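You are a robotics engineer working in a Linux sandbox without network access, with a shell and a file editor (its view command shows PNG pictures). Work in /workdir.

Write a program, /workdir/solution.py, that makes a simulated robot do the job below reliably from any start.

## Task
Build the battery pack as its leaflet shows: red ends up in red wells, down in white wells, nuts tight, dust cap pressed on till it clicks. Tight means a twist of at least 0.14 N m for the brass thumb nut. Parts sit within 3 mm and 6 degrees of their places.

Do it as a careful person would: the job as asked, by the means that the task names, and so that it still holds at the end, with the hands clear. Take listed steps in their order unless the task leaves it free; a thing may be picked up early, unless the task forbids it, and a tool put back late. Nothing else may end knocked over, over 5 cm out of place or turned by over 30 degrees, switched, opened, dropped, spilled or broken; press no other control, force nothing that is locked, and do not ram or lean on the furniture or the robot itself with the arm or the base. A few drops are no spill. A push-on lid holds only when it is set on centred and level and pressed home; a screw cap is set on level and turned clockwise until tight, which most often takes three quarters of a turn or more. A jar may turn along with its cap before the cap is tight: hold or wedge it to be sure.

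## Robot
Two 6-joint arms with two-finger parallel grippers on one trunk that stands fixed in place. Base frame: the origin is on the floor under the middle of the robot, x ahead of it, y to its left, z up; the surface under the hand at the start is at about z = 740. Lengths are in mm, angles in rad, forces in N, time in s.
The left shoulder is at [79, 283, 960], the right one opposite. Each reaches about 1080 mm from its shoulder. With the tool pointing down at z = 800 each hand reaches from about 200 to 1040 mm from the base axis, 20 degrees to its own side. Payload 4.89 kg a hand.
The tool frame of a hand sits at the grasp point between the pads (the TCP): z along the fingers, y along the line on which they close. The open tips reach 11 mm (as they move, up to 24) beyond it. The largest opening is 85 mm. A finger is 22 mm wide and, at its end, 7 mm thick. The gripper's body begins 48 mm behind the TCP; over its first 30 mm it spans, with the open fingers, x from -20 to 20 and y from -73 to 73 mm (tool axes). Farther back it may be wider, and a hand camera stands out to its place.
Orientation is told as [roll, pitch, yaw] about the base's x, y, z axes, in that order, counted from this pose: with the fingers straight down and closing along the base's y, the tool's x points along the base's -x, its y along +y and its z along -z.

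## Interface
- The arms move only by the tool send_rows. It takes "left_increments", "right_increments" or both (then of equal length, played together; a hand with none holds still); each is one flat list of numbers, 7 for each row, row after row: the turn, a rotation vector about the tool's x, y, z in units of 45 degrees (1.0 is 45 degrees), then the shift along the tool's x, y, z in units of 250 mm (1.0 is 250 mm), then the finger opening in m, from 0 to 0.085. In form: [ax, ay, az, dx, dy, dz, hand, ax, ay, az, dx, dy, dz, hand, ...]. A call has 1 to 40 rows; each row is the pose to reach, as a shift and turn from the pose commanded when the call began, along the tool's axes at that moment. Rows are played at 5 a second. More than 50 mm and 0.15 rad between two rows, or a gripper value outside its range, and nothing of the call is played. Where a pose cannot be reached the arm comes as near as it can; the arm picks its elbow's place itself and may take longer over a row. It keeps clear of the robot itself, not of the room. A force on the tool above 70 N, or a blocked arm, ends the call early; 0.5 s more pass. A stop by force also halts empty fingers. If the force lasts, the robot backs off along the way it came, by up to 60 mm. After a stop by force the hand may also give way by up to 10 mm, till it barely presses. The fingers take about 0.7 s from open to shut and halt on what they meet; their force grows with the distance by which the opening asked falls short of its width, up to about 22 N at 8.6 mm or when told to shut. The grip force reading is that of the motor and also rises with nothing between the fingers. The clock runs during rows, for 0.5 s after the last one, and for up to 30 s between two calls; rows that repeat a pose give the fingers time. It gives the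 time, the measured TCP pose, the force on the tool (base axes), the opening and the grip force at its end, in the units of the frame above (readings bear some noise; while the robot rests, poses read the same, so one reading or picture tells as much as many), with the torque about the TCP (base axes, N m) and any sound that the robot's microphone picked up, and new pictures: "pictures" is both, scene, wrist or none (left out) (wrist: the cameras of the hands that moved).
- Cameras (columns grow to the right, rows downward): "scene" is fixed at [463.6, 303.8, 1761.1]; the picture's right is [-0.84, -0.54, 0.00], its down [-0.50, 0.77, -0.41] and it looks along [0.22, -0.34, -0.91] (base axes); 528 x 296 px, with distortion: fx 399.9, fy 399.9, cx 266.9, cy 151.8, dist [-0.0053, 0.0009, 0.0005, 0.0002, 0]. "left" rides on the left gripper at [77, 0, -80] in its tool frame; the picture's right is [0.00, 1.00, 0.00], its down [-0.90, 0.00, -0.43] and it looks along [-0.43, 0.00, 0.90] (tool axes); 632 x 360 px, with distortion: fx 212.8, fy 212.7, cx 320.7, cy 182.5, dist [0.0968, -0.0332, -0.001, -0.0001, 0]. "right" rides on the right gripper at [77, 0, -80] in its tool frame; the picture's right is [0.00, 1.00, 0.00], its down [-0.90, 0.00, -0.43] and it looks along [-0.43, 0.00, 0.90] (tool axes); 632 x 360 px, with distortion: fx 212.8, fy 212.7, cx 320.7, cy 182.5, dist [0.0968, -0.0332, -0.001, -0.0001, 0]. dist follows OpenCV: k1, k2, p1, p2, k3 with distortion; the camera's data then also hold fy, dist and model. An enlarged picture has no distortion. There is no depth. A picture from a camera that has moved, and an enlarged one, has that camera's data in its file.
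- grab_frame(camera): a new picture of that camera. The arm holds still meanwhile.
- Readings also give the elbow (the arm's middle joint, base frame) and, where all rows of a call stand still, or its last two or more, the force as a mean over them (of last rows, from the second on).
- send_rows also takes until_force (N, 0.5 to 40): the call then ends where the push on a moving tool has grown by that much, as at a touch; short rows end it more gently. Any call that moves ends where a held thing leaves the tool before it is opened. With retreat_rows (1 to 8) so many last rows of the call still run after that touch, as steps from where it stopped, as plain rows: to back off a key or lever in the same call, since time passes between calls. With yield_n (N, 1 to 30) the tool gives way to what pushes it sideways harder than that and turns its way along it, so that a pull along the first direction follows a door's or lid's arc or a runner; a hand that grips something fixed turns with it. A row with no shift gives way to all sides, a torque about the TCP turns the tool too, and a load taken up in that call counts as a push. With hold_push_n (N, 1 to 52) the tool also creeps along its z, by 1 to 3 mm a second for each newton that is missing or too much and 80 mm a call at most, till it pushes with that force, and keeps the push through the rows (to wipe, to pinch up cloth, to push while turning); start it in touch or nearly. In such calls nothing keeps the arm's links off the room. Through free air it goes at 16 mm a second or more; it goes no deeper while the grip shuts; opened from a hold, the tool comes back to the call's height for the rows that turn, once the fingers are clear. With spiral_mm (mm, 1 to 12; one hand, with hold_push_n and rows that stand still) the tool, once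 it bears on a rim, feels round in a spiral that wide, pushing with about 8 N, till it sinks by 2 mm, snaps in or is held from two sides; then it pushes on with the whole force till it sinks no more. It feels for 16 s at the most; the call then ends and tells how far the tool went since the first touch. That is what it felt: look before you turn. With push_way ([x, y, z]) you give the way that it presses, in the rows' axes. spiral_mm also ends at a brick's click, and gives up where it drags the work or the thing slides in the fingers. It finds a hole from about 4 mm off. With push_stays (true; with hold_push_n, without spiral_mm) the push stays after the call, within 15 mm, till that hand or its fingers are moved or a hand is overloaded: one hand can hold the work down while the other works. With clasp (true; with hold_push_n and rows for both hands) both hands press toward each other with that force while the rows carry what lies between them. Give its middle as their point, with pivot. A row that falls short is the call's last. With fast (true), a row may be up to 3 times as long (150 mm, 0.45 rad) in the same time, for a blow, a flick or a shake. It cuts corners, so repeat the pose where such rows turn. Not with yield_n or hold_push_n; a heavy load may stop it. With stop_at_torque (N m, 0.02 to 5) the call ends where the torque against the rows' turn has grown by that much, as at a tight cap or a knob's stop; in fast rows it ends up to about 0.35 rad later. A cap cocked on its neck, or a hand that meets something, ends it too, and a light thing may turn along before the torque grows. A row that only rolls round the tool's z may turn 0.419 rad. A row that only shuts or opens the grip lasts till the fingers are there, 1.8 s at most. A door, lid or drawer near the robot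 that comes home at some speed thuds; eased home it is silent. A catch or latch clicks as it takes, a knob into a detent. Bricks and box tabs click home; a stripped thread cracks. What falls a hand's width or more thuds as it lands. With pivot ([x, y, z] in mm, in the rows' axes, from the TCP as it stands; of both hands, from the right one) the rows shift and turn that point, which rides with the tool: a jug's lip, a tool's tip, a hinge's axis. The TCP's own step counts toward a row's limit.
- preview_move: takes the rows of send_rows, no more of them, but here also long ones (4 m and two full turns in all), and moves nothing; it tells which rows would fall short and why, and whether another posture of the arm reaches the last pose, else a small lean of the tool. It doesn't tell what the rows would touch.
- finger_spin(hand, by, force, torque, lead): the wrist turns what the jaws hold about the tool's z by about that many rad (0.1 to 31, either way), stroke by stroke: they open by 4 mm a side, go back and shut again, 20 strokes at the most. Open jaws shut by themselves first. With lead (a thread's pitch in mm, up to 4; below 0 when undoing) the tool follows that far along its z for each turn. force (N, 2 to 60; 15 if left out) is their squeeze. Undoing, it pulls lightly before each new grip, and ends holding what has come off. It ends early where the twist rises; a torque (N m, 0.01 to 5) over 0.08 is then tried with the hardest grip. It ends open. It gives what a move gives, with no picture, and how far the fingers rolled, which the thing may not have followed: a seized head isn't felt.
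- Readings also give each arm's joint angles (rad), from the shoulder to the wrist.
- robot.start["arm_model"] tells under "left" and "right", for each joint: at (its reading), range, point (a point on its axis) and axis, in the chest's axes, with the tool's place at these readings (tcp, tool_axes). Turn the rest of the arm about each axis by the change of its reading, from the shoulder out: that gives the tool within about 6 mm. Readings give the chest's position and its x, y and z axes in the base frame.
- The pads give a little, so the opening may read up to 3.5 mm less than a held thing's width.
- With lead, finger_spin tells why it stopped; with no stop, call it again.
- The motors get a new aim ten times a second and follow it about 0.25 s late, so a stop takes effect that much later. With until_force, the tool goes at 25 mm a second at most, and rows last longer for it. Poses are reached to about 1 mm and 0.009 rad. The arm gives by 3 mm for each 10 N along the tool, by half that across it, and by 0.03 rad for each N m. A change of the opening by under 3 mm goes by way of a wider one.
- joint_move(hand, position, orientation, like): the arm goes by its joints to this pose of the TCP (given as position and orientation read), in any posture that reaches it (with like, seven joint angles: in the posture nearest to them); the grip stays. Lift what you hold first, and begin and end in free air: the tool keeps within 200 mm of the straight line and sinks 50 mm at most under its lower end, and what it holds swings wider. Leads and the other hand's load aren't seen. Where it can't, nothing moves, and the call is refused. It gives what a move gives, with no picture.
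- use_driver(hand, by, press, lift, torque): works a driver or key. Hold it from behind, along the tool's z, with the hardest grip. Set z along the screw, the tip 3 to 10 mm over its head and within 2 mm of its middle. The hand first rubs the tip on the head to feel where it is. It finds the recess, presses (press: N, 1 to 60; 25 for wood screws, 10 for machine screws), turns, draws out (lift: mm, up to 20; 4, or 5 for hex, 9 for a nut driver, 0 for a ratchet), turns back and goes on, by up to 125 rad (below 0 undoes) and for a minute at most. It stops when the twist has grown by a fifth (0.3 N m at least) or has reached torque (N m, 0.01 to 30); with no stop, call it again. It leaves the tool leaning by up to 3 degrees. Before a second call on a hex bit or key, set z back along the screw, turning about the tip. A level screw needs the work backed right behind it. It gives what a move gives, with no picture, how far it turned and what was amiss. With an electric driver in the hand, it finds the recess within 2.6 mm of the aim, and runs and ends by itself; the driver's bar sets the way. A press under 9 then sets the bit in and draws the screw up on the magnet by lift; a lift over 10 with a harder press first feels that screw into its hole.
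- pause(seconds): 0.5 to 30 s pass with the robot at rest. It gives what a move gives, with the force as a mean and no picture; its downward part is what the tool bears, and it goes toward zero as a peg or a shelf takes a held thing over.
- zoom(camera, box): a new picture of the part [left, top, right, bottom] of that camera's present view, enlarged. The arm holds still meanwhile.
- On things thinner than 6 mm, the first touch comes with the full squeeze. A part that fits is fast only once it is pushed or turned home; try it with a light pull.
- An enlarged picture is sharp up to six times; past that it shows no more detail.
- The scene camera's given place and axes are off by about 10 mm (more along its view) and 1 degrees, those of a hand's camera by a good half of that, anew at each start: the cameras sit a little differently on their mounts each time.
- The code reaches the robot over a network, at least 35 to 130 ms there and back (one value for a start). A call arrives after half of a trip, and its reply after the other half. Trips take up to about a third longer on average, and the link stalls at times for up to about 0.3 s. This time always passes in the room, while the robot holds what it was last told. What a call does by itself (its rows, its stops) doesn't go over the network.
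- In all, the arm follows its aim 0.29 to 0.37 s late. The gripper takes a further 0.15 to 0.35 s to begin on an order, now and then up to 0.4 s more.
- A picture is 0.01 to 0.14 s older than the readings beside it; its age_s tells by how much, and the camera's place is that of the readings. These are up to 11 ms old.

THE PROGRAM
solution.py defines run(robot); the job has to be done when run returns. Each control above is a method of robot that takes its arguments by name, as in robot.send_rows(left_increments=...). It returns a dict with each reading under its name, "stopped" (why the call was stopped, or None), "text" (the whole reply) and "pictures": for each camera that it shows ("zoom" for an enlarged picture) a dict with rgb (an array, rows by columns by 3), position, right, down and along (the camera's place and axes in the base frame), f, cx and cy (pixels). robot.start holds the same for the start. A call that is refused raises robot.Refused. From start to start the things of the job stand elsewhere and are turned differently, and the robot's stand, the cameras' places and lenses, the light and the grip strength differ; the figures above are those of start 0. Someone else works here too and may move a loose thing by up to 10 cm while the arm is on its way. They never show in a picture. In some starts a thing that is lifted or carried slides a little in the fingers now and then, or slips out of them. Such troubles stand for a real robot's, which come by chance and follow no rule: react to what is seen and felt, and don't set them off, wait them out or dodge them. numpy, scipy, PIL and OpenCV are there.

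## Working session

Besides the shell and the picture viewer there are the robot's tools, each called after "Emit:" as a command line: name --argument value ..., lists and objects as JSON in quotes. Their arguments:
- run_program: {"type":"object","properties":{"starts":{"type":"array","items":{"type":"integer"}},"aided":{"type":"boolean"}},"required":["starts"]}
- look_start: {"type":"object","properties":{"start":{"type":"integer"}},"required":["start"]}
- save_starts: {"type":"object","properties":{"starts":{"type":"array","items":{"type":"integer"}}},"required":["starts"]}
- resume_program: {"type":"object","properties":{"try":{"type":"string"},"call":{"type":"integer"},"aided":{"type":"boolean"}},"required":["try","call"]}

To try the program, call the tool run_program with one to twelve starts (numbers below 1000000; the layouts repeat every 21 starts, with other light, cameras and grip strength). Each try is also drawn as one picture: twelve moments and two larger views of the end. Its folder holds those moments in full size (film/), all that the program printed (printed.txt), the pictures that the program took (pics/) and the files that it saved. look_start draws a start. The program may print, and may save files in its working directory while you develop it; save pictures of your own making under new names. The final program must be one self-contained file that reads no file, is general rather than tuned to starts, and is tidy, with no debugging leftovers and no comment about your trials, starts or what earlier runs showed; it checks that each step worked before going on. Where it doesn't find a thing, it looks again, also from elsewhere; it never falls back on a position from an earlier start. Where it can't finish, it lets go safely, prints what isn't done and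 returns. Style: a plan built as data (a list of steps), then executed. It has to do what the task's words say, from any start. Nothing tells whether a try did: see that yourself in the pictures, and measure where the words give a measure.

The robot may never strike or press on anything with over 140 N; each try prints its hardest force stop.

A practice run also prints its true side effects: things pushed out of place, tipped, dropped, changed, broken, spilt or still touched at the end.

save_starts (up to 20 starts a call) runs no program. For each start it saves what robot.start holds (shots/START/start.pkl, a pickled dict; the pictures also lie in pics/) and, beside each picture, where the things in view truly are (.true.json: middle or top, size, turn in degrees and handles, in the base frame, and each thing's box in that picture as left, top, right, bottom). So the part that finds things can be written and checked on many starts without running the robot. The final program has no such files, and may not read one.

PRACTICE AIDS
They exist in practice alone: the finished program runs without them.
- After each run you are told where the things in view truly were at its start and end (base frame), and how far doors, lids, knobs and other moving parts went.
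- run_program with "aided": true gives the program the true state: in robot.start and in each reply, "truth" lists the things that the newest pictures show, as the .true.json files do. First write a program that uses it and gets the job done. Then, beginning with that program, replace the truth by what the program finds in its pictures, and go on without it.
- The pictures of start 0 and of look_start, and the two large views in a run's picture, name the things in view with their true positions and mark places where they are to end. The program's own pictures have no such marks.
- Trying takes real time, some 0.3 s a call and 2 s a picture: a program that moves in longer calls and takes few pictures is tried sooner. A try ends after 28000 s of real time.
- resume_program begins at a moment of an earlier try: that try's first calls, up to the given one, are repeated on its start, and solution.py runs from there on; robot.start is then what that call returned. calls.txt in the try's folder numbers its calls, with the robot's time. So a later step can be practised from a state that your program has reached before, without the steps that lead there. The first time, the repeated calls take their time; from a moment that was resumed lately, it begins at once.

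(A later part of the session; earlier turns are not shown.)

Emit:
run_program --starts '[0,1,2,3,4,5,6,7,8,9]' --aided true

```text
start 0: the program ran to its end; ended at 1574 s after 867 calls; force stops 0; side effects: bp nut1 is still touched; picture: runs/011_start0/film.png
truly, at the start (base frame, mm): pack case middle [592.0, -43.0, 793.0], turned -91.0 degrees; purple cell middle [705.0, 77.0, 775.0], turned 111.0 degrees; purple cell middle [647.0, 202.0, 780.0], turned -40.0 degrees; purple cell middle [921.0, 244.0, 775.0], turned -111.0 degrees; purple cell middle [699.0, 254.0, 780.0], turned 60.0 degrees; purple cell middle [804.0, -11.0, 775.0], turned 31.0 degrees; purple cell middle [699.0, -34.0, 775.0], turned 39.0 degrees; green monitor board middle [857.0, 269.0, 777.0], turned -85.0 degrees; white sleeve middle [761.0, 32.0, 756.0], turned 12.0 degrees; white sleeve middle [800.0, 97.0, 756.0], turned -84.0 degrees; orange cell grid middle [718.0, -152.0, 744.0], turned -103.0 degrees; blue contact board middle [744.0, -332.0, 744.0], turned 40.0 degrees; grey pack lid middle [590.0, -225.0, 748.0], turned 33.0 degrees; brass thumb nut middle [854.0, -117.0, 746.0], turned 68.0 degrees; brass thumb nut middle [615.0, -323.0, 746.0], turned 56.0 degrees; red dust cap middle [681.0, 34.0, 747.0], turned 137.0 degrees
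truly, at the end (base frame, mm): pack case middle [592.0, -42.0, 793.0], turned -93.0 degrees; purple cell middle [576.0, -16.0, 780.0], turned 30.0 degrees; purple cell middle [612.0, -18.0, 780.0], turned -124.0 degrees; purple cell middle [573.0, -66.0, 780.0], turned 158.0 degrees; purple cell middle [575.0, -41.0, 780.0], turned -38.0 degrees; purple cell middle [609.0, -68.0, 780.0], turned -103.0 degrees; purple cell middle [611.0, -43.0, 780.0], turned -22.0 degrees; green monitor board middle [592.0, -42.0, 777.0], turned -93.0 degrees; white sleeve middle [590.0, -90.0, 776.0], turned -62.0 degrees; white sleeve middle [595.0, 6.0, 776.0], turned -163.0 degrees; orange cell grid middle [593.0, -42.0, 796.0], turned -93.0 degrees; blue contact board middle [592.0, -42.0, 822.0], turned 87.0 degrees; grey pack lid middle [593.0, -42.0, 834.0], turned 87.0 degrees; brass thumb nut middle [595.0, 6.0, 836.0], turned 179.0 degrees; brass thumb nut middle [595.0, 6.0, 848.0], turned 37.0 degrees; red dust cap middle [681.0, 34.0, 747.0], turned 137.0 degrees
thumb nut 1: the case is not where it was
thumb nut 1: the thumb nut does not go in
thumb nut 1: the thumb nut does not go in
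thumb nut 1: the thumb nut does not go in
thumb nut 1: the thumb nut does not go in

start 1: the program ran to its end; ended at 1199 s after 744 calls; force stops 0; side effects: bp grid is still touched; picture: runs/011_start1/film.png
truly, at the start (base frame, mm): pack case middle [807.0, -30.0, 793.0], turned 14.0 degrees; purple cell middle [731.0, 71.0, 775.0], turned 57.0 degrees; purple cell middle [686.0, 211.0, 780.0], turned -41.0 degrees; purple cell middle [617.0, 248.0, 775.0], turned 127.0 degrees; purple cell middle [739.0, 262.0, 780.0], turned 59.0 degrees; purple cell middle [804.0, 59.0, 775.0], turned 38.0 degrees; purple cell middle [631.0, 98.0, 775.0], turned 0.0 degrees; green monitor board middle [851.0, 251.0, 777.0], turned -101.0 degrees; white sleeve middle [791.0, 291.0, 756.0], turned -146.0 degrees; white sleeve middle [678.0, 91.0, 756.0], turned 20.0 degrees; orange cell grid middle [658.0, -210.0, 744.0], turned -22.0 degrees; blue contact board middle [626.0, -18.0, 744.0], turned 176.0 degrees; grey pack lid middle [822.0, -145.0, 748.0], turned -159.0 degrees; brass thumb nut middle [624.0, -316.0, 746.0], turned -166.0 degrees; brass thumb nut middle [778.0, -391.0, 746.0], turned 64.0 degrees; red dust cap middle [824.0, -328.0, 747.0], turned -62.0 degrees
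truly, at the end (base frame, mm): pack case middle [804.0, -29.0, 793.0], turned 12.0 degrees; purple cell middle [808.0, -47.0, 780.0], turned -68.0 degrees; purple cell middle [776.0, -17.0, 780.0], turned -25.0 degrees; purple cell middle [784.0, -52.0, 780.0], turned 134.0 degrees; purple cell middle [825.0, -6.0, 780.0], turned 69.0 degrees; purple cell middle [801.0, -12.0, 780.0], turned 69.0 degrees; purple cell middle [833.0, -41.0, 780.0], turned -24.0 degrees; green monitor board middle [800.0, -30.0, 785.0], turned -168.0 degrees; white sleeve middle [757.0, -39.0, 776.0], turned -179.0 degrees; white sleeve middle [851.0, -19.0, 776.0], turned 2.0 degrees; orange cell grid middle [805.0, -29.0, 807.0], turned 13.0 degrees; blue contact board middle [626.0, -18.0, 744.0], turned 176.0 degrees; grey pack lid middle [822.0, -145.0, 748.0], turned -159.0 degrees; brass thumb nut middle [624.0, -316.0, 746.0], turned -166.0 degrees; brass thumb nut middle [778.0, -391.0, 746.0], turned 64.0 degrees; red dust cap middle [824.0, -328.0, 747.0], turned -62.0 degrees
sleeve 2: the sleeve has slid in the fingers
cell grid: the cell grid does not go in
cell grid: the cell grid slipped out of the fingers
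cell grid: the cell grid does not go in
cell grid: the cell grid slipped out of the fingers
cell grid: the cell grid does not go in

start 2: the program ran to its end; ended at 1262 s after 812 calls; force stops 0; side effects: bp grid is still touched; picture: runs/011_start2/film.png
truly, at the start (base frame, mm): pack case middle [637.0, -16.0, 793.0], turned -170.0 degrees; purple cell middle [823.0, -39.0, 775.0], turned -93.0 degrees; purple cell middle [701.0, 212.0, 780.0], turned -13.0 degrees; purple cell middle [963.0, 249.0, 775.0], turned 121.0 degrees; purple cell middle [723.0, 282.0, 780.0], turned 87.0 degrees; purple cell middle [749.0, 61.0, 775.0], turned -92.0 degrees; purple cell middle [846.0, 313.0, 775.0], turned -142.0 degrees; green monitor board middle [842.0, 236.0, 777.0], turned -84.0 degrees; white sleeve middle [802.0, 3.0, 756.0], turned -20.0 degrees; white sleeve middle [626.0, 50.0, 756.0], turned 89.0 degrees; orange cell grid middle [649.0, -166.0, 744.0], turned -89.0 degrees; blue contact board middle [807.0, -195.0, 744.0], turned -110.0 degrees; grey pack lid middle [901.0, -161.0, 748.0], turned -93.0 degrees; brass thumb nut middle [933.0, -306.0, 746.0], turned 169.0 degrees; brass thumb nut middle [584.0, -157.0, 746.0], turned -178.0 degrees; red dust cap middle [672.0, -364.0, 747.0], turned -94.0 degrees
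truly, at the end (base frame, mm): pack case middle [630.0, -16.0, 793.0], turned -170.0 degrees; purple cell middle [603.0, -2.0, 780.0], turned -95.0 degrees; purple cell middle [658.0, -29.0, 780.0], turned -2.0 degrees; purple cell middle [609.0, -38.0, 780.0], turned -91.0 degrees; purple cell middle [627.0, 2.0, 780.0], turned 94.0 degrees; purple cell middle [651.0, 6.0, 780.0], turned -68.0 degrees; purple cell middle [633.0, -33.0, 780.0], turned -146.0 degrees; green monitor board middle [628.0, -16.0, 785.0], turned 9.0 degrees; white sleeve middle [678.0, -7.0, 776.0], turned -1.0 degrees; white sleeve middle [582.0, -24.0, 776.0], turned 179.0 degrees; orange cell grid middle [630.0, -15.0, 804.0], turned 10.0 degrees; blue contact board middle [807.0, -195.0, 744.0], turned -110.0 degrees; grey pack lid middle [901.0, -161.0, 748.0], turned -93.0 degrees; brass thumb nut middle [933.0, -306.0, 746.0], turned 169.0 degrees; brass thumb nut middle [584.0, -157.0, 746.0], turned -178.0 degrees; red dust cap middle [672.0, -364.0, 747.0], turned -94.0 degrees
cell grid: the cell grid does not go in
cell grid: the cell grid does not go in
cell grid: the cell grid does not go in
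cell grid: the cell grid does not go in
cell grid: the cell grid does not go in

start 3: the program ran to its end; ended at 1920 s after 848 calls; force stops 0; side effects: none; picture: runs/011_start3/film.png
truly, at the start (base frame, mm): pack case middle [655.0, 44.0, 793.0], turned -87.0 degrees; purple cell middle [636.0, -62.0, 775.0], turned 105.0 degrees; purple cell middle [596.0, 239.0, 780.0], turned -39.0 degrees; purple cell middle [482.0, 293.0, 775.0], turned -97.0 degrees; purple cell middle [647.0, 292.0, 780.0], turned 61.0 degrees; purple cell middle [565.0, 21.0, 775.0], turned 90.0 degrees; purple cell middle [763.0, 59.0, 775.0], turned -66.0 degrees; green monitor board middle [720.0, 316.0, 777.0], turned -92.0 degrees; white sleeve middle [769.0, 234.0, 756.0], turned 38.0 degrees; white sleeve middle [423.0, 221.0, 756.0], turned -110.0 degrees; orange cell grid middle [537.0, -92.0, 744.0], turned -93.0 degrees; blue contact board middle [737.0, -90.0, 744.0], turned -171.0 degrees; grey pack lid middle [909.0, -261.0, 748.0], turned 95.0 degrees; brass thumb nut middle [786.0, -288.0, 746.0], turned -161.0 degrees; brass thumb nut middle [591.0, -242.0, 746.0], turned 88.0 degrees; red dust cap middle [579.0, -320.0, 747.0], turned 132.0 degrees
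truly, at the end (base frame, mm): pack case middle [654.0, 43.0, 793.0], turned -89.0 degrees; purple cell middle [672.0, 18.0, 780.0], turned -48.0 degrees; purple cell middle [671.0, 68.0, 780.0], turned -122.0 degrees; purple cell middle [636.0, 18.0, 780.0], turned 169.0 degrees; purple cell middle [636.0, 42.0, 780.0], turned -35.0 degrees; purple cell middle [635.0, 67.0, 780.0], turned 149.0 degrees; purple cell middle [671.0, 43.0, 780.0], turned -146.0 degrees; green monitor board middle [653.0, 43.0, 777.0], turned 91.0 degrees; white sleeve middle [652.0, 90.0, 776.0], turned 38.0 degrees; white sleeve middle [655.0, -5.0, 776.0], turned 171.0 degrees; orange cell grid middle [654.0, 42.0, 796.0], turned -89.0 degrees; blue contact board middle [654.0, 43.0, 821.0], turned -88.0 degrees; grey pack lid middle [653.0, 43.0, 833.0], turned 92.0 degrees; brass thumb nut middle [655.0, -5.0, 842.0], turned -88.0 degrees; brass thumb nut middle [652.0, 91.0, 836.0], turned -165.0 degrees; red dust cap middle [653.0, 43.0, 840.0], turned -88.0 degrees
cell 6: the cell has slid in the fingers
cell 6: the cell met something above its place
lid: the lid does not go in
lid: the lid does not go in

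start 4: the program ran to its end; ended at 1226 s after 557 calls; force stops 0; side effects: none; picture: runs/011_start4/film.png
truly, at the start (base frame, mm): pack case middle [718.0, 31.0, 793.0], turned 1.0 degrees; purple cell middle [707.0, 112.0, 775.0], turned -105.0 degrees; purple cell middle [534.0, 288.0, 780.0], turned -23.0 degrees; purple cell middle [604.0, -20.0, 775.0], turned -120.0 degrees; purple cell middle [569.0, 353.0, 780.0], turned 77.0 degrees; purple cell middle [729.0, 225.0, 775.0], turned 43.0 degrees; purple cell middle [765.0, 128.0, 775.0], turned 86.0 degrees; green monitor board middle [745.0, 375.0, 777.0], turned -91.0 degrees; white sleeve middle [504.0, 121.0, 756.0], turned 96.0 degrees; white sleeve middle [692.0, -41.0, 756.0], turned 114.0 degrees; orange cell grid middle [477.0, -153.0, 744.0], turned -142.0 degrees; blue contact board middle [716.0, -146.0, 744.0], turned -122.0 degrees; grey pack lid middle [855.0, -215.0, 748.0], turned -137.0 degrees; brass thumb nut middle [634.0, 173.0, 746.0], turned 105.0 degrees; brass thumb nut middle [512.0, -60.0, 746.0], turned 89.0 degrees; red dust cap middle [637.0, -268.0, 747.0], turned 171.0 degrees
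truly, at the end (base frame, mm): pack case middle [721.0, 35.0, 793.0], turned -5.0 degrees; purple cell middle [747.0, 51.0, 780.0], turned 43.0 degrees; purple cell middle [720.0, 18.0, 780.0], turned -30.0 degrees; purple cell middle [744.0, 15.0, 780.0], turned -148.0 degrees; purple cell middle [698.0, 55.0, 780.0], turned -16.0 degrees; purple cell middle [723.0, 53.0, 780.0], turned 36.0 degrees; purple cell middle [695.0, 19.0, 780.0], turned 97.0 degrees; green monitor board middle [721.0, 35.0, 777.0], turned 175.0 degrees; white sleeve middle [673.0, 39.0, 776.0], turned 105.0 degrees; white sleeve middle [769.0, 32.0, 776.0], turned 51.0 degrees; orange cell grid middle [721.0, 35.0, 796.0], turned -5.0 degrees; blue contact board middle [721.0, 35.0, 822.0], turned 175.0 degrees; grey pack lid middle [720.0, 35.0, 835.0], turned 175.0 degrees; brass thumb nut middle [673.0, 39.0, 836.0], turned 98.0 degrees; brass thumb nut middle [768.0, 31.0, 845.0], turned 67.0 degrees; red dust cap middle [637.0, -268.0, 747.0], turned 171.0 degrees
thumb nut 2: the case is not where it was
thumb nut 2: no hand reaches the thumb nut
thumb nut 2: no hand reaches the thumb nut
thumb nut 2: no hand reaches the thumb nut
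thumb nut 2: no hand reaches the thumb nut

start 5: the program ran to its end; ended at 1300 s after 824 calls; force stops 0; side effects: bp grid is still touched; picture: runs/011_start5/film.png
truly, at the start (base frame, mm): pack case middle [704.0, -35.0, 793.0], turned -125.0 degrees; purple cell middle [538.0, -12.0, 775.0], turned -18.0 degrees; purple cell middle [555.0, 164.0, 780.0], turned -65.0 degrees; purple cell middle [583.0, -77.0, 775.0], turned -43.0 degrees; purple cell middle [624.0, 189.0, 780.0], turned 35.0 degrees; purple cell middle [614.0, 14.0, 775.0], turned -102.0 degrees; purple cell middle [756.0, 142.0, 775.0], turned -6.0 degrees; green monitor board middle [849.0, 194.0, 777.0], turned -97.0 degrees; white sleeve middle [702.0, 236.0, 756.0], turned -96.0 degrees; white sleeve middle [683.0, 74.0, 756.0], turned 52.0 degrees; orange cell grid middle [688.0, -430.0, 744.0], turned -113.0 degrees; blue contact board middle [676.0, -210.0, 744.0], turned -105.0 degrees; grey pack lid middle [829.0, -220.0, 748.0], turned -87.0 degrees; brass thumb nut middle [874.0, -343.0, 746.0], turned 91.0 degrees; brass thumb nut middle [820.0, -41.0, 746.0], turned -110.0 degrees; red dust cap middle [481.0, -385.0, 747.0], turned 10.0 degrees
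truly, at the end (base frame, mm): pack case middle [702.0, -39.0, 793.0], turned -125.0 degrees; purple cell middle [701.0, -8.0, 780.0], turned 67.0 degrees; purple cell middle [688.0, -29.0, 780.0], turned -1.0 degrees; purple cell middle [702.0, -70.0, 780.0], turned 111.0 degrees; purple cell middle [731.0, -28.0, 780.0], turned 110.0 degrees; purple cell middle [673.0, -49.0, 780.0], turned -72.0 degrees; purple cell middle [717.0, -49.0, 780.0], turned 67.0 degrees; green monitor board middle [702.0, -39.0, 783.0], turned -125.0 degrees; white sleeve middle [730.0, 1.0, 776.0], turned -46.0 degrees; white sleeve middle [674.0, -79.0, 776.0], turned 134.0 degrees; orange cell grid middle [702.0, -38.0, 802.0], turned -125.0 degrees; blue contact board middle [676.0, -210.0, 744.0], turned -105.0 degrees; grey pack lid middle [829.0, -220.0, 748.0], turned -87.0 degrees; brass thumb nut middle [874.0, -343.0, 746.0], turned 91.0 degrees; brass thumb nut middle [820.0, -41.0, 746.0], turned -110.0 degrees; red dust cap middle [481.0, -385.0, 747.0], turned 10.0 degrees
cell grid: the cell grid does not go in
cell grid: the cell grid does not go in
cell grid: the cell grid does not go in
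cell grid: the cell grid does not go in
cell grid: the cell grid does not go in

start 6: the program ran to its end; ended at 1471 s after 573 calls; force stops 0; side effects: none; picture: runs/011_start6/film.png
truly, at the start (base frame, mm): pack case middle [705.0, 33.0, 793.0], turned 143.0 degrees; purple cell middle [829.0, -27.0, 775.0], turned -102.0 degrees; purple cell middle [692.0, 200.0, 780.0], turned -40.0 degrees; purple cell middle [472.0, 149.0, 775.0], turned 35.0 degrees; purple cell middle [744.0, 252.0, 780.0], turned 60.0 degrees; purple cell middle [604.0, 117.0, 775.0], turned 122.0 degrees; purple cell middle [762.0, 307.0, 775.0], turned 20.0 degrees; green monitor board middle [895.0, 266.0, 777.0], turned -70.0 degrees; white sleeve middle [567.0, 254.0, 756.0], turned -119.0 degrees; white sleeve middle [845.0, -153.0, 756.0], turned -93.0 degrees; orange cell grid middle [710.0, -151.0, 744.0], turned 111.0 degrees; blue contact board middle [659.0, -367.0, 744.0], turned -83.0 degrees; grey pack lid middle [811.0, -367.0, 748.0], turned -153.0 degrees; brass thumb nut middle [779.0, -275.0, 746.0], turned -53.0 degrees; brass thumb nut middle [592.0, -257.0, 746.0], turned -177.0 degrees; red dust cap middle [589.0, -66.0, 747.0], turned -5.0 degrees
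truly, at the end (base frame, mm): pack case middle [704.0, 34.0, 793.0], turned 140.0 degrees; purple cell middle [735.0, 31.0, 780.0], turned -163.0 degrees; purple cell middle [674.0, 36.0, 780.0], turned -68.0 degrees; purple cell middle [697.0, 63.0, 780.0], turned 18.0 degrees; purple cell middle [712.0, 4.0, 780.0], turned 5.0 degrees; purple cell middle [693.0, 20.0, 780.0], turned 95.0 degrees; purple cell middle [716.0, 47.0, 780.0], turned -58.0 degrees; green monitor board middle [705.0, 34.0, 777.0], turned -40.0 degrees; white sleeve middle [668.0, 65.0, 776.0], turned -164.0 degrees; white sleeve middle [741.0, 3.0, 776.0], turned -136.0 degrees; orange cell grid middle [705.0, 33.0, 796.0], turned 140.0 degrees; blue contact board middle [705.0, 34.0, 822.0], turned -40.0 degrees; grey pack lid middle [704.0, 34.0, 834.0], turned 140.0 degrees; brass thumb nut middle [668.0, 64.0, 836.0], turned 161.0 degrees; brass thumb nut middle [741.0, 3.0, 844.0], turned -137.0 degrees; red dust cap middle [704.0, 35.0, 841.0], turned -40.0 degrees

start 7: the program ran to its end; ended at 1777 s after 841 calls; force stops 0; side effects: none; picture: runs/011_start7/film.png
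truly, at the start (base frame, mm): pack case middle [467.0, 54.0, 793.0], turned -65.0 degrees; purple cell middle [687.0, 264.0, 775.0], turned -65.0 degrees; purple cell middle [637.0, 101.0, 780.0], turned -39.0 degrees; purple cell middle [763.0, 51.0, 775.0], turned -15.0 degrees; purple cell middle [688.0, 154.0, 780.0], turned 61.0 degrees; purple cell middle [533.0, -53.0, 775.0], turned 21.0 degrees; purple cell middle [778.0, -104.0, 775.0], turned -40.0 degrees; green monitor board middle [832.0, 208.0, 777.0], turned -69.0 degrees; white sleeve middle [775.0, -50.0, 756.0], turned 114.0 degrees; white sleeve middle [942.0, 217.0, 756.0], turned -147.0 degrees; orange cell grid middle [567.0, -311.0, 744.0], turned 76.0 degrees; blue contact board middle [769.0, -396.0, 744.0], turned -5.0 degrees; grey pack lid middle [746.0, -213.0, 748.0], turned 132.0 degrees; brass thumb nut middle [699.0, -73.0, 746.0], turned 29.0 degrees; brass thumb nut middle [610.0, -141.0, 746.0], turned 118.0 degrees; red dust cap middle [842.0, -60.0, 747.0], turned 168.0 degrees
truly, at the end (base frame, mm): pack case middle [464.0, 54.0, 793.0], turned -67.0 degrees; purple cell middle [457.0, 24.0, 780.0], turned -129.0 degrees; purple cell middle [447.0, 47.0, 780.0], turned -94.0 degrees; purple cell middle [481.0, 61.0, 780.0], turned -69.0 degrees; purple cell middle [471.0, 85.0, 780.0], turned 13.0 degrees; purple cell middle [490.0, 38.0, 780.0], turned -84.0 degrees; purple cell middle [438.0, 70.0, 780.0], turned 60.0 degrees; green monitor board middle [464.0, 54.0, 777.0], turned -67.0 degrees; white sleeve middle [446.0, 99.0, 776.0], turned -145.0 degrees; white sleeve middle [482.0, 10.0, 776.0], turned 76.0 degrees; orange cell grid middle [464.0, 54.0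, 796.0], turned 113.0 degrees; blue contact board middle [464.0, 54.0, 822.0], turned -67.0 degrees; grey pack lid middle [464.0, 55.0, 834.0], turned -67.0 degrees; brass thumb nut middle [483.0, 10.0, 844.0], turned -58.0 degrees; brass thumb nut middle [445.0, 99.0, 836.0], turned 178.0 degrees; red dust cap middle [842.0, -60.0, 747.0], turned 168.0 degrees
thumb nut 2: the case is not where it was
thumb nut 2: no thumb nut could be taken up
thumb nut 2: no thumb nut could be taken up
thumb nut 2: no thumb nut could be taken up
thumb nut 2: no thumb nut could be taken up

start 8: the program ran to its end; ended at 1341 s after 834 calls; force stops 0; side effects: bp grid is still touched; picture: runs/011_start8/film.png
truly, at the start (base frame, mm): pack case middle [696.0, 107.0, 793.0], turned 16.0 degrees; purple cell middle [817.0, 113.0, 775.0], turned -167.0 degrees; purple cell middle [751.0, 317.0, 780.0], turned -55.0 degrees; purple cell middle [1041.0, 423.0, 775.0], turned 123.0 degrees; purple cell middle [815.0, 354.0, 780.0], turned 45.0 degrees; purple cell middle [926.0, 56.0, 775.0], turned -146.0 degrees; purple cell middle [819.0, 164.0, 775.0], turned -101.0 degrees; green monitor board middle [901.0, 392.0, 777.0], turned -87.0 degrees; white sleeve middle [825.0, 57.0, 756.0], turned -164.0 degrees; white sleeve middle [904.0, 134.0, 756.0], turned 180.0 degrees; orange cell grid middle [791.0, -92.0, 744.0], turned 128.0 degrees; blue contact board middle [961.0, -46.0, 744.0], turned 73.0 degrees; grey pack lid middle [925.0, -297.0, 748.0], turned -145.0 degrees; brass thumb nut middle [832.0, 0.0, 746.0], turned 3.0 degrees; brass thumb nut middle [879.0, 59.0, 746.0], turned 157.0 degrees; red dust cap middle [885.0, -85.0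, 747.0], turned 9.0 degrees
truly, at the end (base frame, mm): pack case middle [691.0, 102.0, 793.0], turned 16.0 degrees; purple cell middle [686.0, 119.0, 780.0], turned -84.0 degrees; purple cell middle [710.0, 126.0, 780.0], turned -41.0 degrees; purple cell middle [672.0, 78.0, 780.0], turned 111.0 degrees; purple cell middle [662.0, 112.0, 780.0], turned 15.0 degrees; purple cell middle [720.0, 91.0, 780.0], turned -110.0 degrees; purple cell middle [695.0, 85.0, 780.0], turned 96.0 degrees; green monitor board middle [689.0, 101.0, 784.0], turned -164.0 degrees; white sleeve middle [644.0, 89.0, 776.0], turned -131.0 degrees; white sleeve middle [737.0, 115.0, 776.0], turned -153.0 degrees; orange cell grid middle [691.0, 102.0, 803.0], turned -164.0 degrees; blue contact board middle [961.0, -46.0, 744.0], turned 73.0 degrees; grey pack lid middle [925.0, -297.0, 748.0], turned -145.0 degrees; brass thumb nut middle [832.0, 0.0, 746.0], turned 3.0 degrees; brass thumb nut middle [879.0, 59.0, 746.0], turned 157.0 degrees; red dust cap middle [885.0, -85.0, 747.0], turned 9.0 degrees
cell grid: the cell grid does not go in
cell grid: the cell grid does not go in
cell grid: the cell grid does not go in
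cell grid: the cell grid does not go in
cell grid: the cell grid does not go in

start 9: the program ran to its end; ended at 105 s after 59 calls; force stops 0; side effects: none; picture: runs/011_start9/film.png
truly, at the start (base frame, mm): pack case middle [531.0, -43.0, 793.0], turned -112.0 degrees; purple cell middle [703.0, 273.0, 775.0], turned -7.0 degrees; purple cell middle [583.0, 144.0, 780.0], turned -19.0 degrees; purple cell middle [751.0, -76.0, 775.0], turned 19.0 degrees; purple cell middle [613.0, 211.0, 780.0], turned 81.0 degrees; purple cell middle [637.0, -79.0, 775.0], turned -28.0 degrees; purple cell middle [616.0, -130.0, 775.0], turned -105.0 degrees; green monitor board middle [731.0, 169.0, 777.0], turned -97.0 degrees; white sleeve middle [832.0, 249.0, 756.0], turned 135.0 degrees; white sleeve middle [740.0, 235.0, 756.0], turned 33.0 degrees; orange cell grid middle [666.0, -427.0, 744.0], turned -88.0 degrees; blue contact board middle [481.0, -189.0, 744.0], turned 154.0 degrees; grey pack lid middle [685.0, -208.0, 748.0], turned -95.0 degrees; brass thumb nut middle [720.0, -299.0, 746.0], turned -11.0 degrees; brass thumb nut middle [593.0, -303.0, 746.0], turned -179.0 degrees; red dust cap middle [661.0, -324.0, 747.0], turned -22.0 degrees
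truly, at the end (base frame, mm): pack case middle [531.0, -43.0, 793.0], turned -112.0 degrees; purple cell middle [703.0, 273.0, 775.0], turned -7.0 degrees; purple cell middle [583.0, 144.0, 780.0], turned -19.0 degrees; purple cell middle [751.0, -76.0, 775.0], turned 19.0 degrees; purple cell middle [613.0, 211.0, 780.0], turned 81.0 degrees; purple cell middle [637.0, -79.0, 775.0], turned -28.0 degrees; purple cell middle [616.0, -130.0, 775.0], turned -105.0 degrees; green monitor board middle [731.0, 169.0, 777.0], turned -97.0 degrees; white sleeve middle [832.0, 249.0, 756.0], turned 135.0 degrees; white sleeve middle [740.0, 235.0, 756.0], turned 33.0 degrees; orange cell grid middle [666.0, -427.0, 744.0], turned -88.0 degrees; blue contact board middle [481.0, -189.0, 744.0], turned 154.0 degrees; grey pack lid middle [685.0, -208.0, 748.0], turned -95.0 degrees; brass thumb nut middle [720.0, -299.0, 746.0], turned -11.0 degrees; brass thumb nut middle [593.0, -303.0, 746.0], turned -179.0 degrees; red dust cap middle [661.0, -324.0, 747.0], turned -22.0 degrees

                                        ~~~~~~~~^^^^^^^
  File "solution.py", line 1497, in prepare
    bench.survey()
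    ~~~~~~~~~~~~^^
  File "solution.py", line 1568, in _survey2
    _survey(self)
    ~~~~~~~^^^^^^
  File "solution.py", line 989, in survey
    self.find_case(views)
    ~~~~~~~~~~~~~~^^^^^^^
  File "solution.py", line 1016, in find_case
    guess = calibrate(looks, [nearest_turn(g, guess, np.pi) for g in guesses])
  File "solution.py", line 1558, in calibrate
    case = _cal(views, guesses); c = views[0].camera
  File "solution.py", line 587, in calibrate
    raise Trouble('the pictures of the case do not agree')
<run_path>.Trouble: the pictures of the case do not agree
```

```bash
cd /workdir
for s in 0 1 2 3 4 5 6 7 8; do echo "--- $s"; sed -n '/== monitor/,/== sleeve 1/p' runs/011_start$s/log.txt | cut -c8-170 | grep -v "==\|grasp"; done; grep -h -E "spin|probe" runs/011_start[0346]/log.txt | cut -c1-220
```

```text
--- 0
c254 #39 v56 part 0.04 [0.92, 0.89] sup 0.92/161 at [857.89 267.12 740.  ] d [-0.88  0.14  0.  ] [0.   0.   3.45]
c257 #40 v57 near 0.90 [-0.01  0.09] sup 0.87/161 at [857.88 267.34 740.  ] d [ 0.22 -0.01  0.  ] [-0.   -0.   -0.12]
c260 gap 6.7 [ 0.13  0.   82.2 ] [ 0.03 -0.34 82.3 ]
c265 #41 v58 grip sup 0.55/128 at [592.69 -43.58 860.13] d [0.42 0.1  0.  ] [-0. -0.  0.]
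c266 #42 v59 case sup 0.90/300 at [592.74 -43.61 740.  ] d [-0.35  0.04 -0.  ] [-0.    0.   -0.06]
c270 peck [0. 0.] from [ 0.45 -0.39 16.4 ] to [-0.14 -0.   13.  ] True [0.  1.  0.4] [0.01 0.   0.01]
c275 #43 v60 case sup 0.89/371 at [592.53 -43.36 740.  ] d [0.25 0.21 0.  ] [ 0.   -0.    0.07]
c276 #44 v61 seated sup 0.84/141 at [592.67 -43.36 744.46] d [ 0.    0.14 -0.54] [-0.   -0.    0.46]
--- 1
c270 #39 v56 part 0.81 [0.94, 0.97] sup 0.97/161 at [850.16 251.09 745.  ] d [1.1  0.03 5.  ] [ 0.    0.   -1.29]
c273 #40 v57 near 0.87 [0.1  0.01] sup 0.88/161 at [850.66 253.42 740.  ] d [ 2.38 -0.04 -5.  ] [ 0.   -0.   -0.33]
c276 gap 6.6 [-0.51  0.   82.4 ] [-0.51 -0.33 82.4 ]
c281 #41 v58 grip sup 0.57/159 at [805.63 -27.66 861.42] d [-1.08 -0.04  0.  ] [-0.  0.  0.]
c282 #42 v59 case sup 0.97/310 at [806.4  -28.66 740.  ] d [ 0.01  0.05 -0.  ] [0.   0.   0.12]
c286 peck [0. 0.] from [ 0.64 -0.03 16.8 ] to [ 0.64 -0.03 11.8 ] False [-0.6  0.4  0.4] [ 0.   -0.01  0.01]
c291 #43 v60 case sup 0.90/363 at [806.34 -28.98 740.  ] d [-0.13 -0.3   0.  ] [ 0.    0.   -0.16]
c292 #44 v61 seated sup 0.78/141 at [806.3  -28.85 745.34] d [-0.    0.14  0.34] [ 0.   -0.   -0.05]
--- 2
c240 #39 v56 part 0.04 [0.8, 0.85] sup 0.85/161 at [841.82 236.5  745.  ] d [0.51 0.17 5.  ] [-0.    0.    3.99]
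c243 #40 v57 near 0.81 [-0.05 -0.1 ] sup 0.80/161 at [841.75 234.05 740.  ] d [-2.44  0.31 -5.  ] [-0.   -0.   -0.13]
c246 gap 6.8 [ 0.53  0.   83.9 ] [ 0.53  0.32 83.9 ]
c251 #41 v58 grip sup 0.79/130 at [637.3  -15.59 860.34] d [ 0.18  0.21 -0.  ] [-0. -0.  0.]
c252 #42 v59 case sup 0.83/321 at [636.74 -15.61 740.  ] d [-0.43  0.35  0.  ] [-0.    0.   -0.06]
c256 peck [0. 0.] from [ 0.46 -0.85 18.1 ] to [ 0.05  0.08 11.5 ] False [ 0.3 -0.2 -0.4] [ 0.02  0.01 -0.01]
c261 #43 v60 case sup 0.84/350 at [636.97 -15.54 740.  ] d [0.24 0.03 0.  ] [-0.    0.    0.16]
c262 #44 v61 seated sup 0.81/140 at [636.9  -15.09 747.24] d [0.01 0.46 2.24] [ 0.   -0.    0.02]
--- 3
c287 #46 v63 part 0.30 [0.93, 0.93] sup 0.93/161 at [719.68 318.49 740.  ] d [0.5 0.3 0. ] [-0.    0.   -4.06]
c290 #47 v64 near 0.89 [-0.01  0.04] sup 0.84/161 at [719.7  316.63 745.  ] d [-1.87 -0.09  5.  ] [ 0.    0.   -0.28]
c293 gap 7.0 [-0.05  0.   82.8 ] [-0.05 -1.   82.8 ]
c298 #48 v65 grip sup 0.56/132 at [653.8   43.9  861.26] d [-0.31 -0.3  -0.  ] [-0. -0.  0.]
c299 #49 v66 case sup 0.91/331 at [655.08  44.46 740.  ] d [ 0.73 -0.14  0.  ] [ 0.  -0.  -0.2]
c303 peck [0. 0.] from [-1.1  -0.94 16.6 ] to [-0.84  0.45 14.8 ] True [ 0.3 -0.1  0.4] [ 0.01 -0.03  0.01]
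c305 peck [0. 0.] from [ 0.3  -1.06 17.7 ] to [ 1.7  -0.86 14.9 ] True [ 0.9 -0.1  0. ] [ 0.   -0.03  0.02]
c307 peck [0.7 0. ] from [ 0.62  0.29 16.4 ] to [-0.04  1.02 15.  ] True [-0.3  0.5  0.5] [-0.07  0.   -0.01]
c309 peck [-0.6  0.4] from [-0.36  0.08 16.6 ] to [-0.08 -0.32 11.4 ] False [ 1.8 -0.6  0.7] [ 0.   -0.06  0.  ]
c314 #50 v67 case sup 0.92/348 at [655.15  44.67 740.  ] d [ 0.2  -0.08  0.  ] [ 0.   -0.   -0.06]
c315 #51 v68 seated sup 0.83/129 at [655.01  44.66 745.07] d [-0.   -0.14  0.07] [ 0.   -0.   -0.04]
--- 4
c234 #39 v56 part 0.11 [0.89, 0.96] sup 0.96/161 at [744.85 374.44 745.  ] d [0.48 1.14 5.  ] [ 0.   -0.   -2.86]
c237 #40 v57 near 0.85 [-0.08 -0.14] sup 0.95/161 at [744.64 374.32 745.  ] d [-0.13  0.21 -0.  ] [ 0.   -0.   -0.15]
c240 gap 7.0 [-0.24  0.   83.3 ] [ 0.1   1.29 83.09]
c245 #41 v58 grip sup 0.55/124 at [718.93  30.62 861.41] d [ 0.6  -0.07 -0.  ] [ 0. -0. -0.]
c246 #42 v59 case sup 0.95/300 at [718.4  30.4 740. ] d [-0.68  0.58 -0.  ] [ 0.    0.   -0.28]
c250 peck [0. 0.] from [-0.21  0.   17.1 ] to [ 0.39  0.36 13.7 ] True [-0.2  0.1  0.3] [-0.06  0.03 -0.03]
c255 #43 v60 case sup 0.95/353 at [718.31  30.72 740.  ] d [ 0.08 -0.32  0.  ] [ 0.   -0.   -0.02]
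c256 #44 v61 seated sup 0.96/139 at [718.32  30.59 744.7 ] d [-0.   -0.12 -0.3 ] [-0.    0.    0.04]
--- 5
c255 #39 v56 part 0.77 [0.92, 0.8] sup 0.92/161 at [848.54 194.83 740.  ] d [ 2.88 -0.05  0.  ] [-0.    0.    2.25]
c258 #40 v57 near 0.55 [ 0.14 -0.15] sup 0.89/161 at [849.01 195.1  740.  ] d [ 0.33 -0.43 -0.  ] [ 0.   -0.    0.23]
c261 gap 6.9 [-0.25  0.   82.  ] [-0.25  0.37 82.  ]
c266 #41 v58 grip sup 0.91/116 at [702.83 -35.58 860.45] d [ 0.05 -0.38 -0.  ] [-0.  0. -0.]
c267 #42 v59 case sup 0.91/314 at [703.87 -36.06 740.  ] d [ 0.14 -0.15  0.  ] [0.  0.  0.1]
c271 peck [0. 0.] from [ 0.54  0.05 16.9 ] to [ 0.32  0.01 11.9 ] False [0.5 0.  2. ] [ 0.02 -0.03  0.05]
c276 #43 v60 case sup 0.85/350 at [704.1  -36.14 740.  ] d [ 0.07 -0.23  0.  ] [ 0.    0.   -0.01]
c277 #44 v61 seated sup 0.76/147 at [704.11 -36.14 750.53] d [ 0.   -0.02  5.53] [ 0.   -0.   -0.15]
c277 NOT SEATED
--- 6
c237 #39 v56 part 0.64 [0.89, 0.91] sup 0.91/161 at [895.17 264.86 745.  ] d [ 0.3  -1.42  5.  ] [ 0.    0.   -4.62]
c240 #40 v57 near 0.87 [ 0.09 -0.07] sup 0.87/161 at [895.39 264.68 745.  ] d [-0.25 -0.15  0.  ] [ 0.    0.   -0.03]
c243 gap 6.8 [-0.13  0.   82.1 ] [-0.12  0.33 82.2 ]
c248 #41 v58 grip sup 0.72/114 at [704.89  33.15 861.27] d [-0.12 -0.28  0.  ] [ 0. -0.  0.]
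c249 #42 v59 case sup 0.90/324 at [705.16  32.72 740.  ] d [-0.14  0.64 -0.  ] [ 0.   -0.    0.09]
c253 peck [0. 0.] from [-0.21  0.93 16.9 ] to [-0.22 -0.21 11.8 ] False [0.7 0.6 1.8] [-0.01  0.02  0.01]
c258 #43 v60 case sup 0.87/370 at [704.95  32.63 740.  ] d [ 0.12  0.2  -0.  ] [ 0.   -0.   -0.07]
c259 #44 v61 seated sup 0.87/141 at [705.19  33.01 744.94] d [-0.04  0.44 -0.06] [-0.    0.    0.12]
--- 7
c239 #39 v56 part 0.70 [0.89, 0.9] sup 0.90/161 at [831.62 209.05 745.  ] d [ 1.11 -0.09  5.  ] [ 0.    0.   -3.43]
c242 #40 v57 near 0.89 [ 0.14 -0.38] sup 0.93/161 at [831.76 208.62 745.  ] d [-0.45  0.03 -0.  ] [-0.    0.   -0.03]
c245 gap 6.9 [-0.22  0.   83.  ] [-0.22 -0.67 83.  ]
c250 #41 v58 grip sup 0.78/109 at [467.18  53.46 861.33] d [0.72 0.23 0.  ] [-0. -0. -0.]
c251 #42 v59 case sup 0.90/314 at [466.72  54.24 740.  ] d [-0.16  0.03  0.  ] [ 0.    0.   -0.08]
c255 peck [0. 0.] from [-0.05  0.22 17.4 ] to [ 0.86 -0.36 14.  ] True [0.7 0.1 0.1] [-0.03 -0.06 -0.02]
c257 peck [0. 0.] from [ 0.05  0.78 16.  ] to [ 0.   -0.35 13.6 ] True [-0.3  0.   0.1] [ 0.   -0.05 -0.01]
c262 #43 v60 case sup 0.87/350 at [466.71  54.2  740.  ] d [-0.04  0.03 -0.  ] [ 0.    0.   -0.08]
c263 #44 v61 seated sup 0.82/131 at [466.84  54.27 737.3 ] d [-0.01  0.14 -7.7 ] [ 0.   -0.   -0.07]
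c263 NOT SEATED
--- 8
c271 #43 v60 part 0.03 [0.83, 0.83] sup 0.83/158 at [900.05 393.93 740.  ] d [ 1.93 -0.11  0.  ] [ 0.   -0.    1.66]
c274 #44 v61 near 0.75 [0.17 0.05] sup 0.64/151 at [900.2  394.24 740.  ] d [ 0.3  -0.17  0.  ] [-0.   -0.   -0.08]
c277 gap 6.9 [ 0.38  0.   84.1 ] [ 0.84 -0.21 84.2 ]
c282 #45 v62 grip sup 0.68/120 at [695.02 106.15 860.45] d [-0.37 -0.28 -0.  ] [-0.  0.  0.]
c283 #46 v63 case sup 0.91/337 at [695.8  106.83 740.  ] d [-0.18  0.24 -0.  ] [-0.   -0.    0.06]
c287 peck [0. 0.] from [ 0.58 -1.02 17.6 ] to [ 0.12  0.26 10.4 ] False [0.2 0.1 0.6] [0.   0.   0.03]
c292 #47 v64 case sup 0.83/355 at [696.07 106.45 740.  ] d [ 0.16 -0.44  0.  ] [-0.    0.   -0.08]
c293 #48 v65 seated sup 0.70/143 at [696.02 106.58 747.17] d [-0.02  0.14  2.17] [0.   0.   0.11]
 844.7 c437 spin 18.675 None ['chest axes: [[1.0, 0.0, 0.0], [0.0, 1.0, 0.0], [0.0, 0.0, 1.0]]', 'fingers rolled: 18.675', 'strokes: 7'] [593.7   5.8 859.1]
 906.4 c438 spin 15.708 None ['chest axes: [[1.0, 0.0, 0.0], [0.0, 1.0, 0.0], [0.0, 0.0, 1.0]]', 'fingers rolled: 15.708', 'strokes: 6'] [593.4   5.8 858.1]
 978.9 c439 spin 9.896 it turns too hard, or the strokes slip, at about 0.17 N m ['fingers rolled: 9.896', 'strokes: 8', 'stopped: it turns too hard, or the strokes slip, at about 0.17 N m'] [593.6   5.8 857.1]
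1031.0 c481 probe [0.057, 0.07, 0.067, 0.083, 0.073, 0.08, 0.067, 0.07, 0.04, 0.047] 22.0 21.7
1219.9 c658 spin 18.675 None ['chest axes: [[1.0, 0.0, 0.0], [0.0, 1.0, 0.0], [0.0, 0.0, 1.0]]', 'fingers rolled: 18.675', 'strokes: 7'] [653.1  91.7 861.2]
1281.4 c659 spin 15.708 None ['chest axes: [[1.0, 0.0, 0.0], [0.0, 1.0, 0.0], [0.0, 0.0, 1.0]]', 'fingers rolled: 15.708', 'strokes: 6'] [652.6  92.1 859.6]
1331.0 c660 spin 7.33 it turns too hard, or the strokes slip, at about 0.18 N m ['fingers rolled: 7.33', 'strokes: 5', 'stopped: it turns too hard, or the strokes slip, at about 0.18 N m'] [652.6  92.5 858.9]
1386.1 c702 probe [0.07, 0.067, 0.04, 0.057, 0.043, 0.07, 0.08, 0.053, 0.067, 0.067] 22.1 26.8
1532.8 c751 spin 17.977 None ['chest axes: [[1.0, 0.0, 0.0], [0.0, 1.0, 0.0], [0.0, 0.0, 1.0]]', 'fingers rolled: 17.977', 'strokes: 7'] [655.2  -4.4 863.3]
1594.1 c752 spin 15.708 None ['chest axes: [[1.0, 0.0, 0.0], [0.0, 1.0, 0.0], [0.0, 0.0, 1.0]]', 'fingers rolled: 15.708', 'strokes: 6'] [655.6  -4.5 862.4]
1655.3 c753 spin 15.708 None ['chest axes: [[1.0, 0.0, 0.0], [0.0, 1.0, 0.0], [0.0, 0.0, 1.0]]', 'fingers rolled: 15.708', 'strokes: 6'] [655.1  -4.9 862.8]
1716.6 c754 spin 15.708 None ['chest axes: [[1.0, 0.0, 0.0], [0.0, 1.0, 0.0], [0.0, 0.0, 1.0]]', 'fingers rolled: 15.708', 'strokes: 6'] [654.8  -5.4 862.4]
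1778.0 c755 spin 15.708 None ['chest axes: [[1.0, 0.0, 0.0], [0.0, 1.0, 0.0], [0.0, 0.0, 1.0]]', 'fingers rolled: 15.708', 'strokes: 6'] [655.1  -5.2 863.6]
1835.9 c798 probe [0.0, 0.017, -0.003, 0.003, 0.007, -0.017, -0.02, 0.0, -0.013, 0.003] 21.3 26.7
 805.8 c432 spin 17.977 None ['chest axes: [[1.0, 0.0, 0.0], [0.0, 1.0, 0.0], [0.0, 0.0, 1.0]]', 'fingers rolled: 17.977', 'strokes: 7'] [669.3  29.7 861.3]
 866.6 c433 spin 15.708 None ['chest axes: [[1.0, 0.0, 0.0], [0.0, 1.0, 0.0], [0.0, 0.0, 1.0]]', 'fingers rolled: 15.708', 'strokes: 6'] [668.6  28.9 860. ]
 923.8 c434 spin 9.111 the twist at the wrist rose to the torque asked for ['fingers rolled: 9.111', 'strokes: 6', 'stopped: the twist at the wrist rose to the torque asked for'] [668.5  28.9 860.5]
 973.9 c476 probe [0.083, 0.073, 0.09, 0.087, 0.047, 0.057, 0.083, 0.053, 0.073, 0.08] 22.0 43.2
1083.8 c506 spin 18.675 None ['chest axes: [[1.0, 0.0, 0.0], [0.0, 1.0, 0.0], [0.0, 0.0, 1.0]]', 'fingers rolled: 18.675', 'strokes: 7'] [764.9  27.5 865. ]
1145.2 c507 spin 15.708 None ['chest axes: [[1.0, 0.0, 0.0], [0.0, 1.0, 0.0], [0.0, 0.0, 1.0]]', 'fingers rolled: 15.708', 'strokes: 6'] [766.2  27.  870.8]
1173.4 c508 spin 3.142 the grip shut on nothing ['fingers rolled: 3.142', 'strokes: 2', 'stopped: the grip shut on nothing'] [768.9  24.8 875.4]
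1218.9 c550 probe [-0.007, -0.007, 0.007, -0.007, -0.027, -0.013, 0.0, 0.01, 0.003, 0.01] 0.2 33.8
 821.2 c420 spin 17.977 None ['chest axes: [[1.0, 0.0, 0.0], [0.0, 1.0, 0.0], [0.0, 0.0, 1.0]]', 'fingers rolled: 17.977', 'strokes: 7'] [667.5  63.1 861.5]
 885.6 c421 spin 15.708 None ['chest axes: [[1.0, 0.0, 0.0], [0.0, 1.0, 0.0], [0.0, 0.0, 1.0]]', 'fingers rolled: 15.708', 'strokes: 6'] [667.6  63.6 860.5]
 943.1 c422 spin 6.702 the twist at the wrist rose to the torque asked for ['fingers rolled: 6.702', 'strokes: 6', 'stopped: the twist at the wrist rose to the torque asked for'] [667.2  63.6 860.5]
 995.3 c464 probe [0.057, 0.09, 0.08, 0.037, 0.05, 0.06, 0.073, 0.08, 0.077, 0.07] 21.3 37.8
1102.2 c492 spin 17.977 None ['chest axes: [[1.0, 0.0, 0.0], [0.0, 1.0, 0.0], [0.0, 0.0, 1.0]]', 'fingers rolled: 17.977', 'strokes: 7'] [741.2   2.9 862.8]
1165.0 c493 spin 15.708 None ['chest axes: [[1.0, 0.0, 0.0], [0.0, 1.0, 0.0], [0.0, 0.0, 1.0]]', 'fingers rolled: 15.708', 'strokes: 6'] [741.1   3.5 862.5]
1228.2 c494 spin 15.708 None ['chest axes: [[1.0, 0.0, 0.0], [0.0, 1.0, 0.0], [0.0, 0.0, 1.0]]', 'fingers rolled: 15.708', 'strokes: 6'] [740.7   2.7 863. ]
1292.3 c495 spin 15.708 None ['chest axes: [[1.0, 0.0, 0.0], [0.0, 1.0, 0.0], [0.0, 0.0, 1.0]]', 'fingers rolled: 15.708', 'strokes: 6'] [740.9   3.  863. ]
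1355.1 c496 spin 15.708 None ['chest axes: [[1.0, 0.0, 0.0], [0.0, 1.0, 0.0], [0.0, 0.0, 1.0]]', 'fingers rolled: 15.708', 'strokes: 6'] [741.7   2.9 863.2]
1413.2 c539 probe [0.023, 0.007, 0.01, 0.0, -0.017, -0.003, 0.007, -0.007, 0.003, 0.003] 21.8 37.5
```

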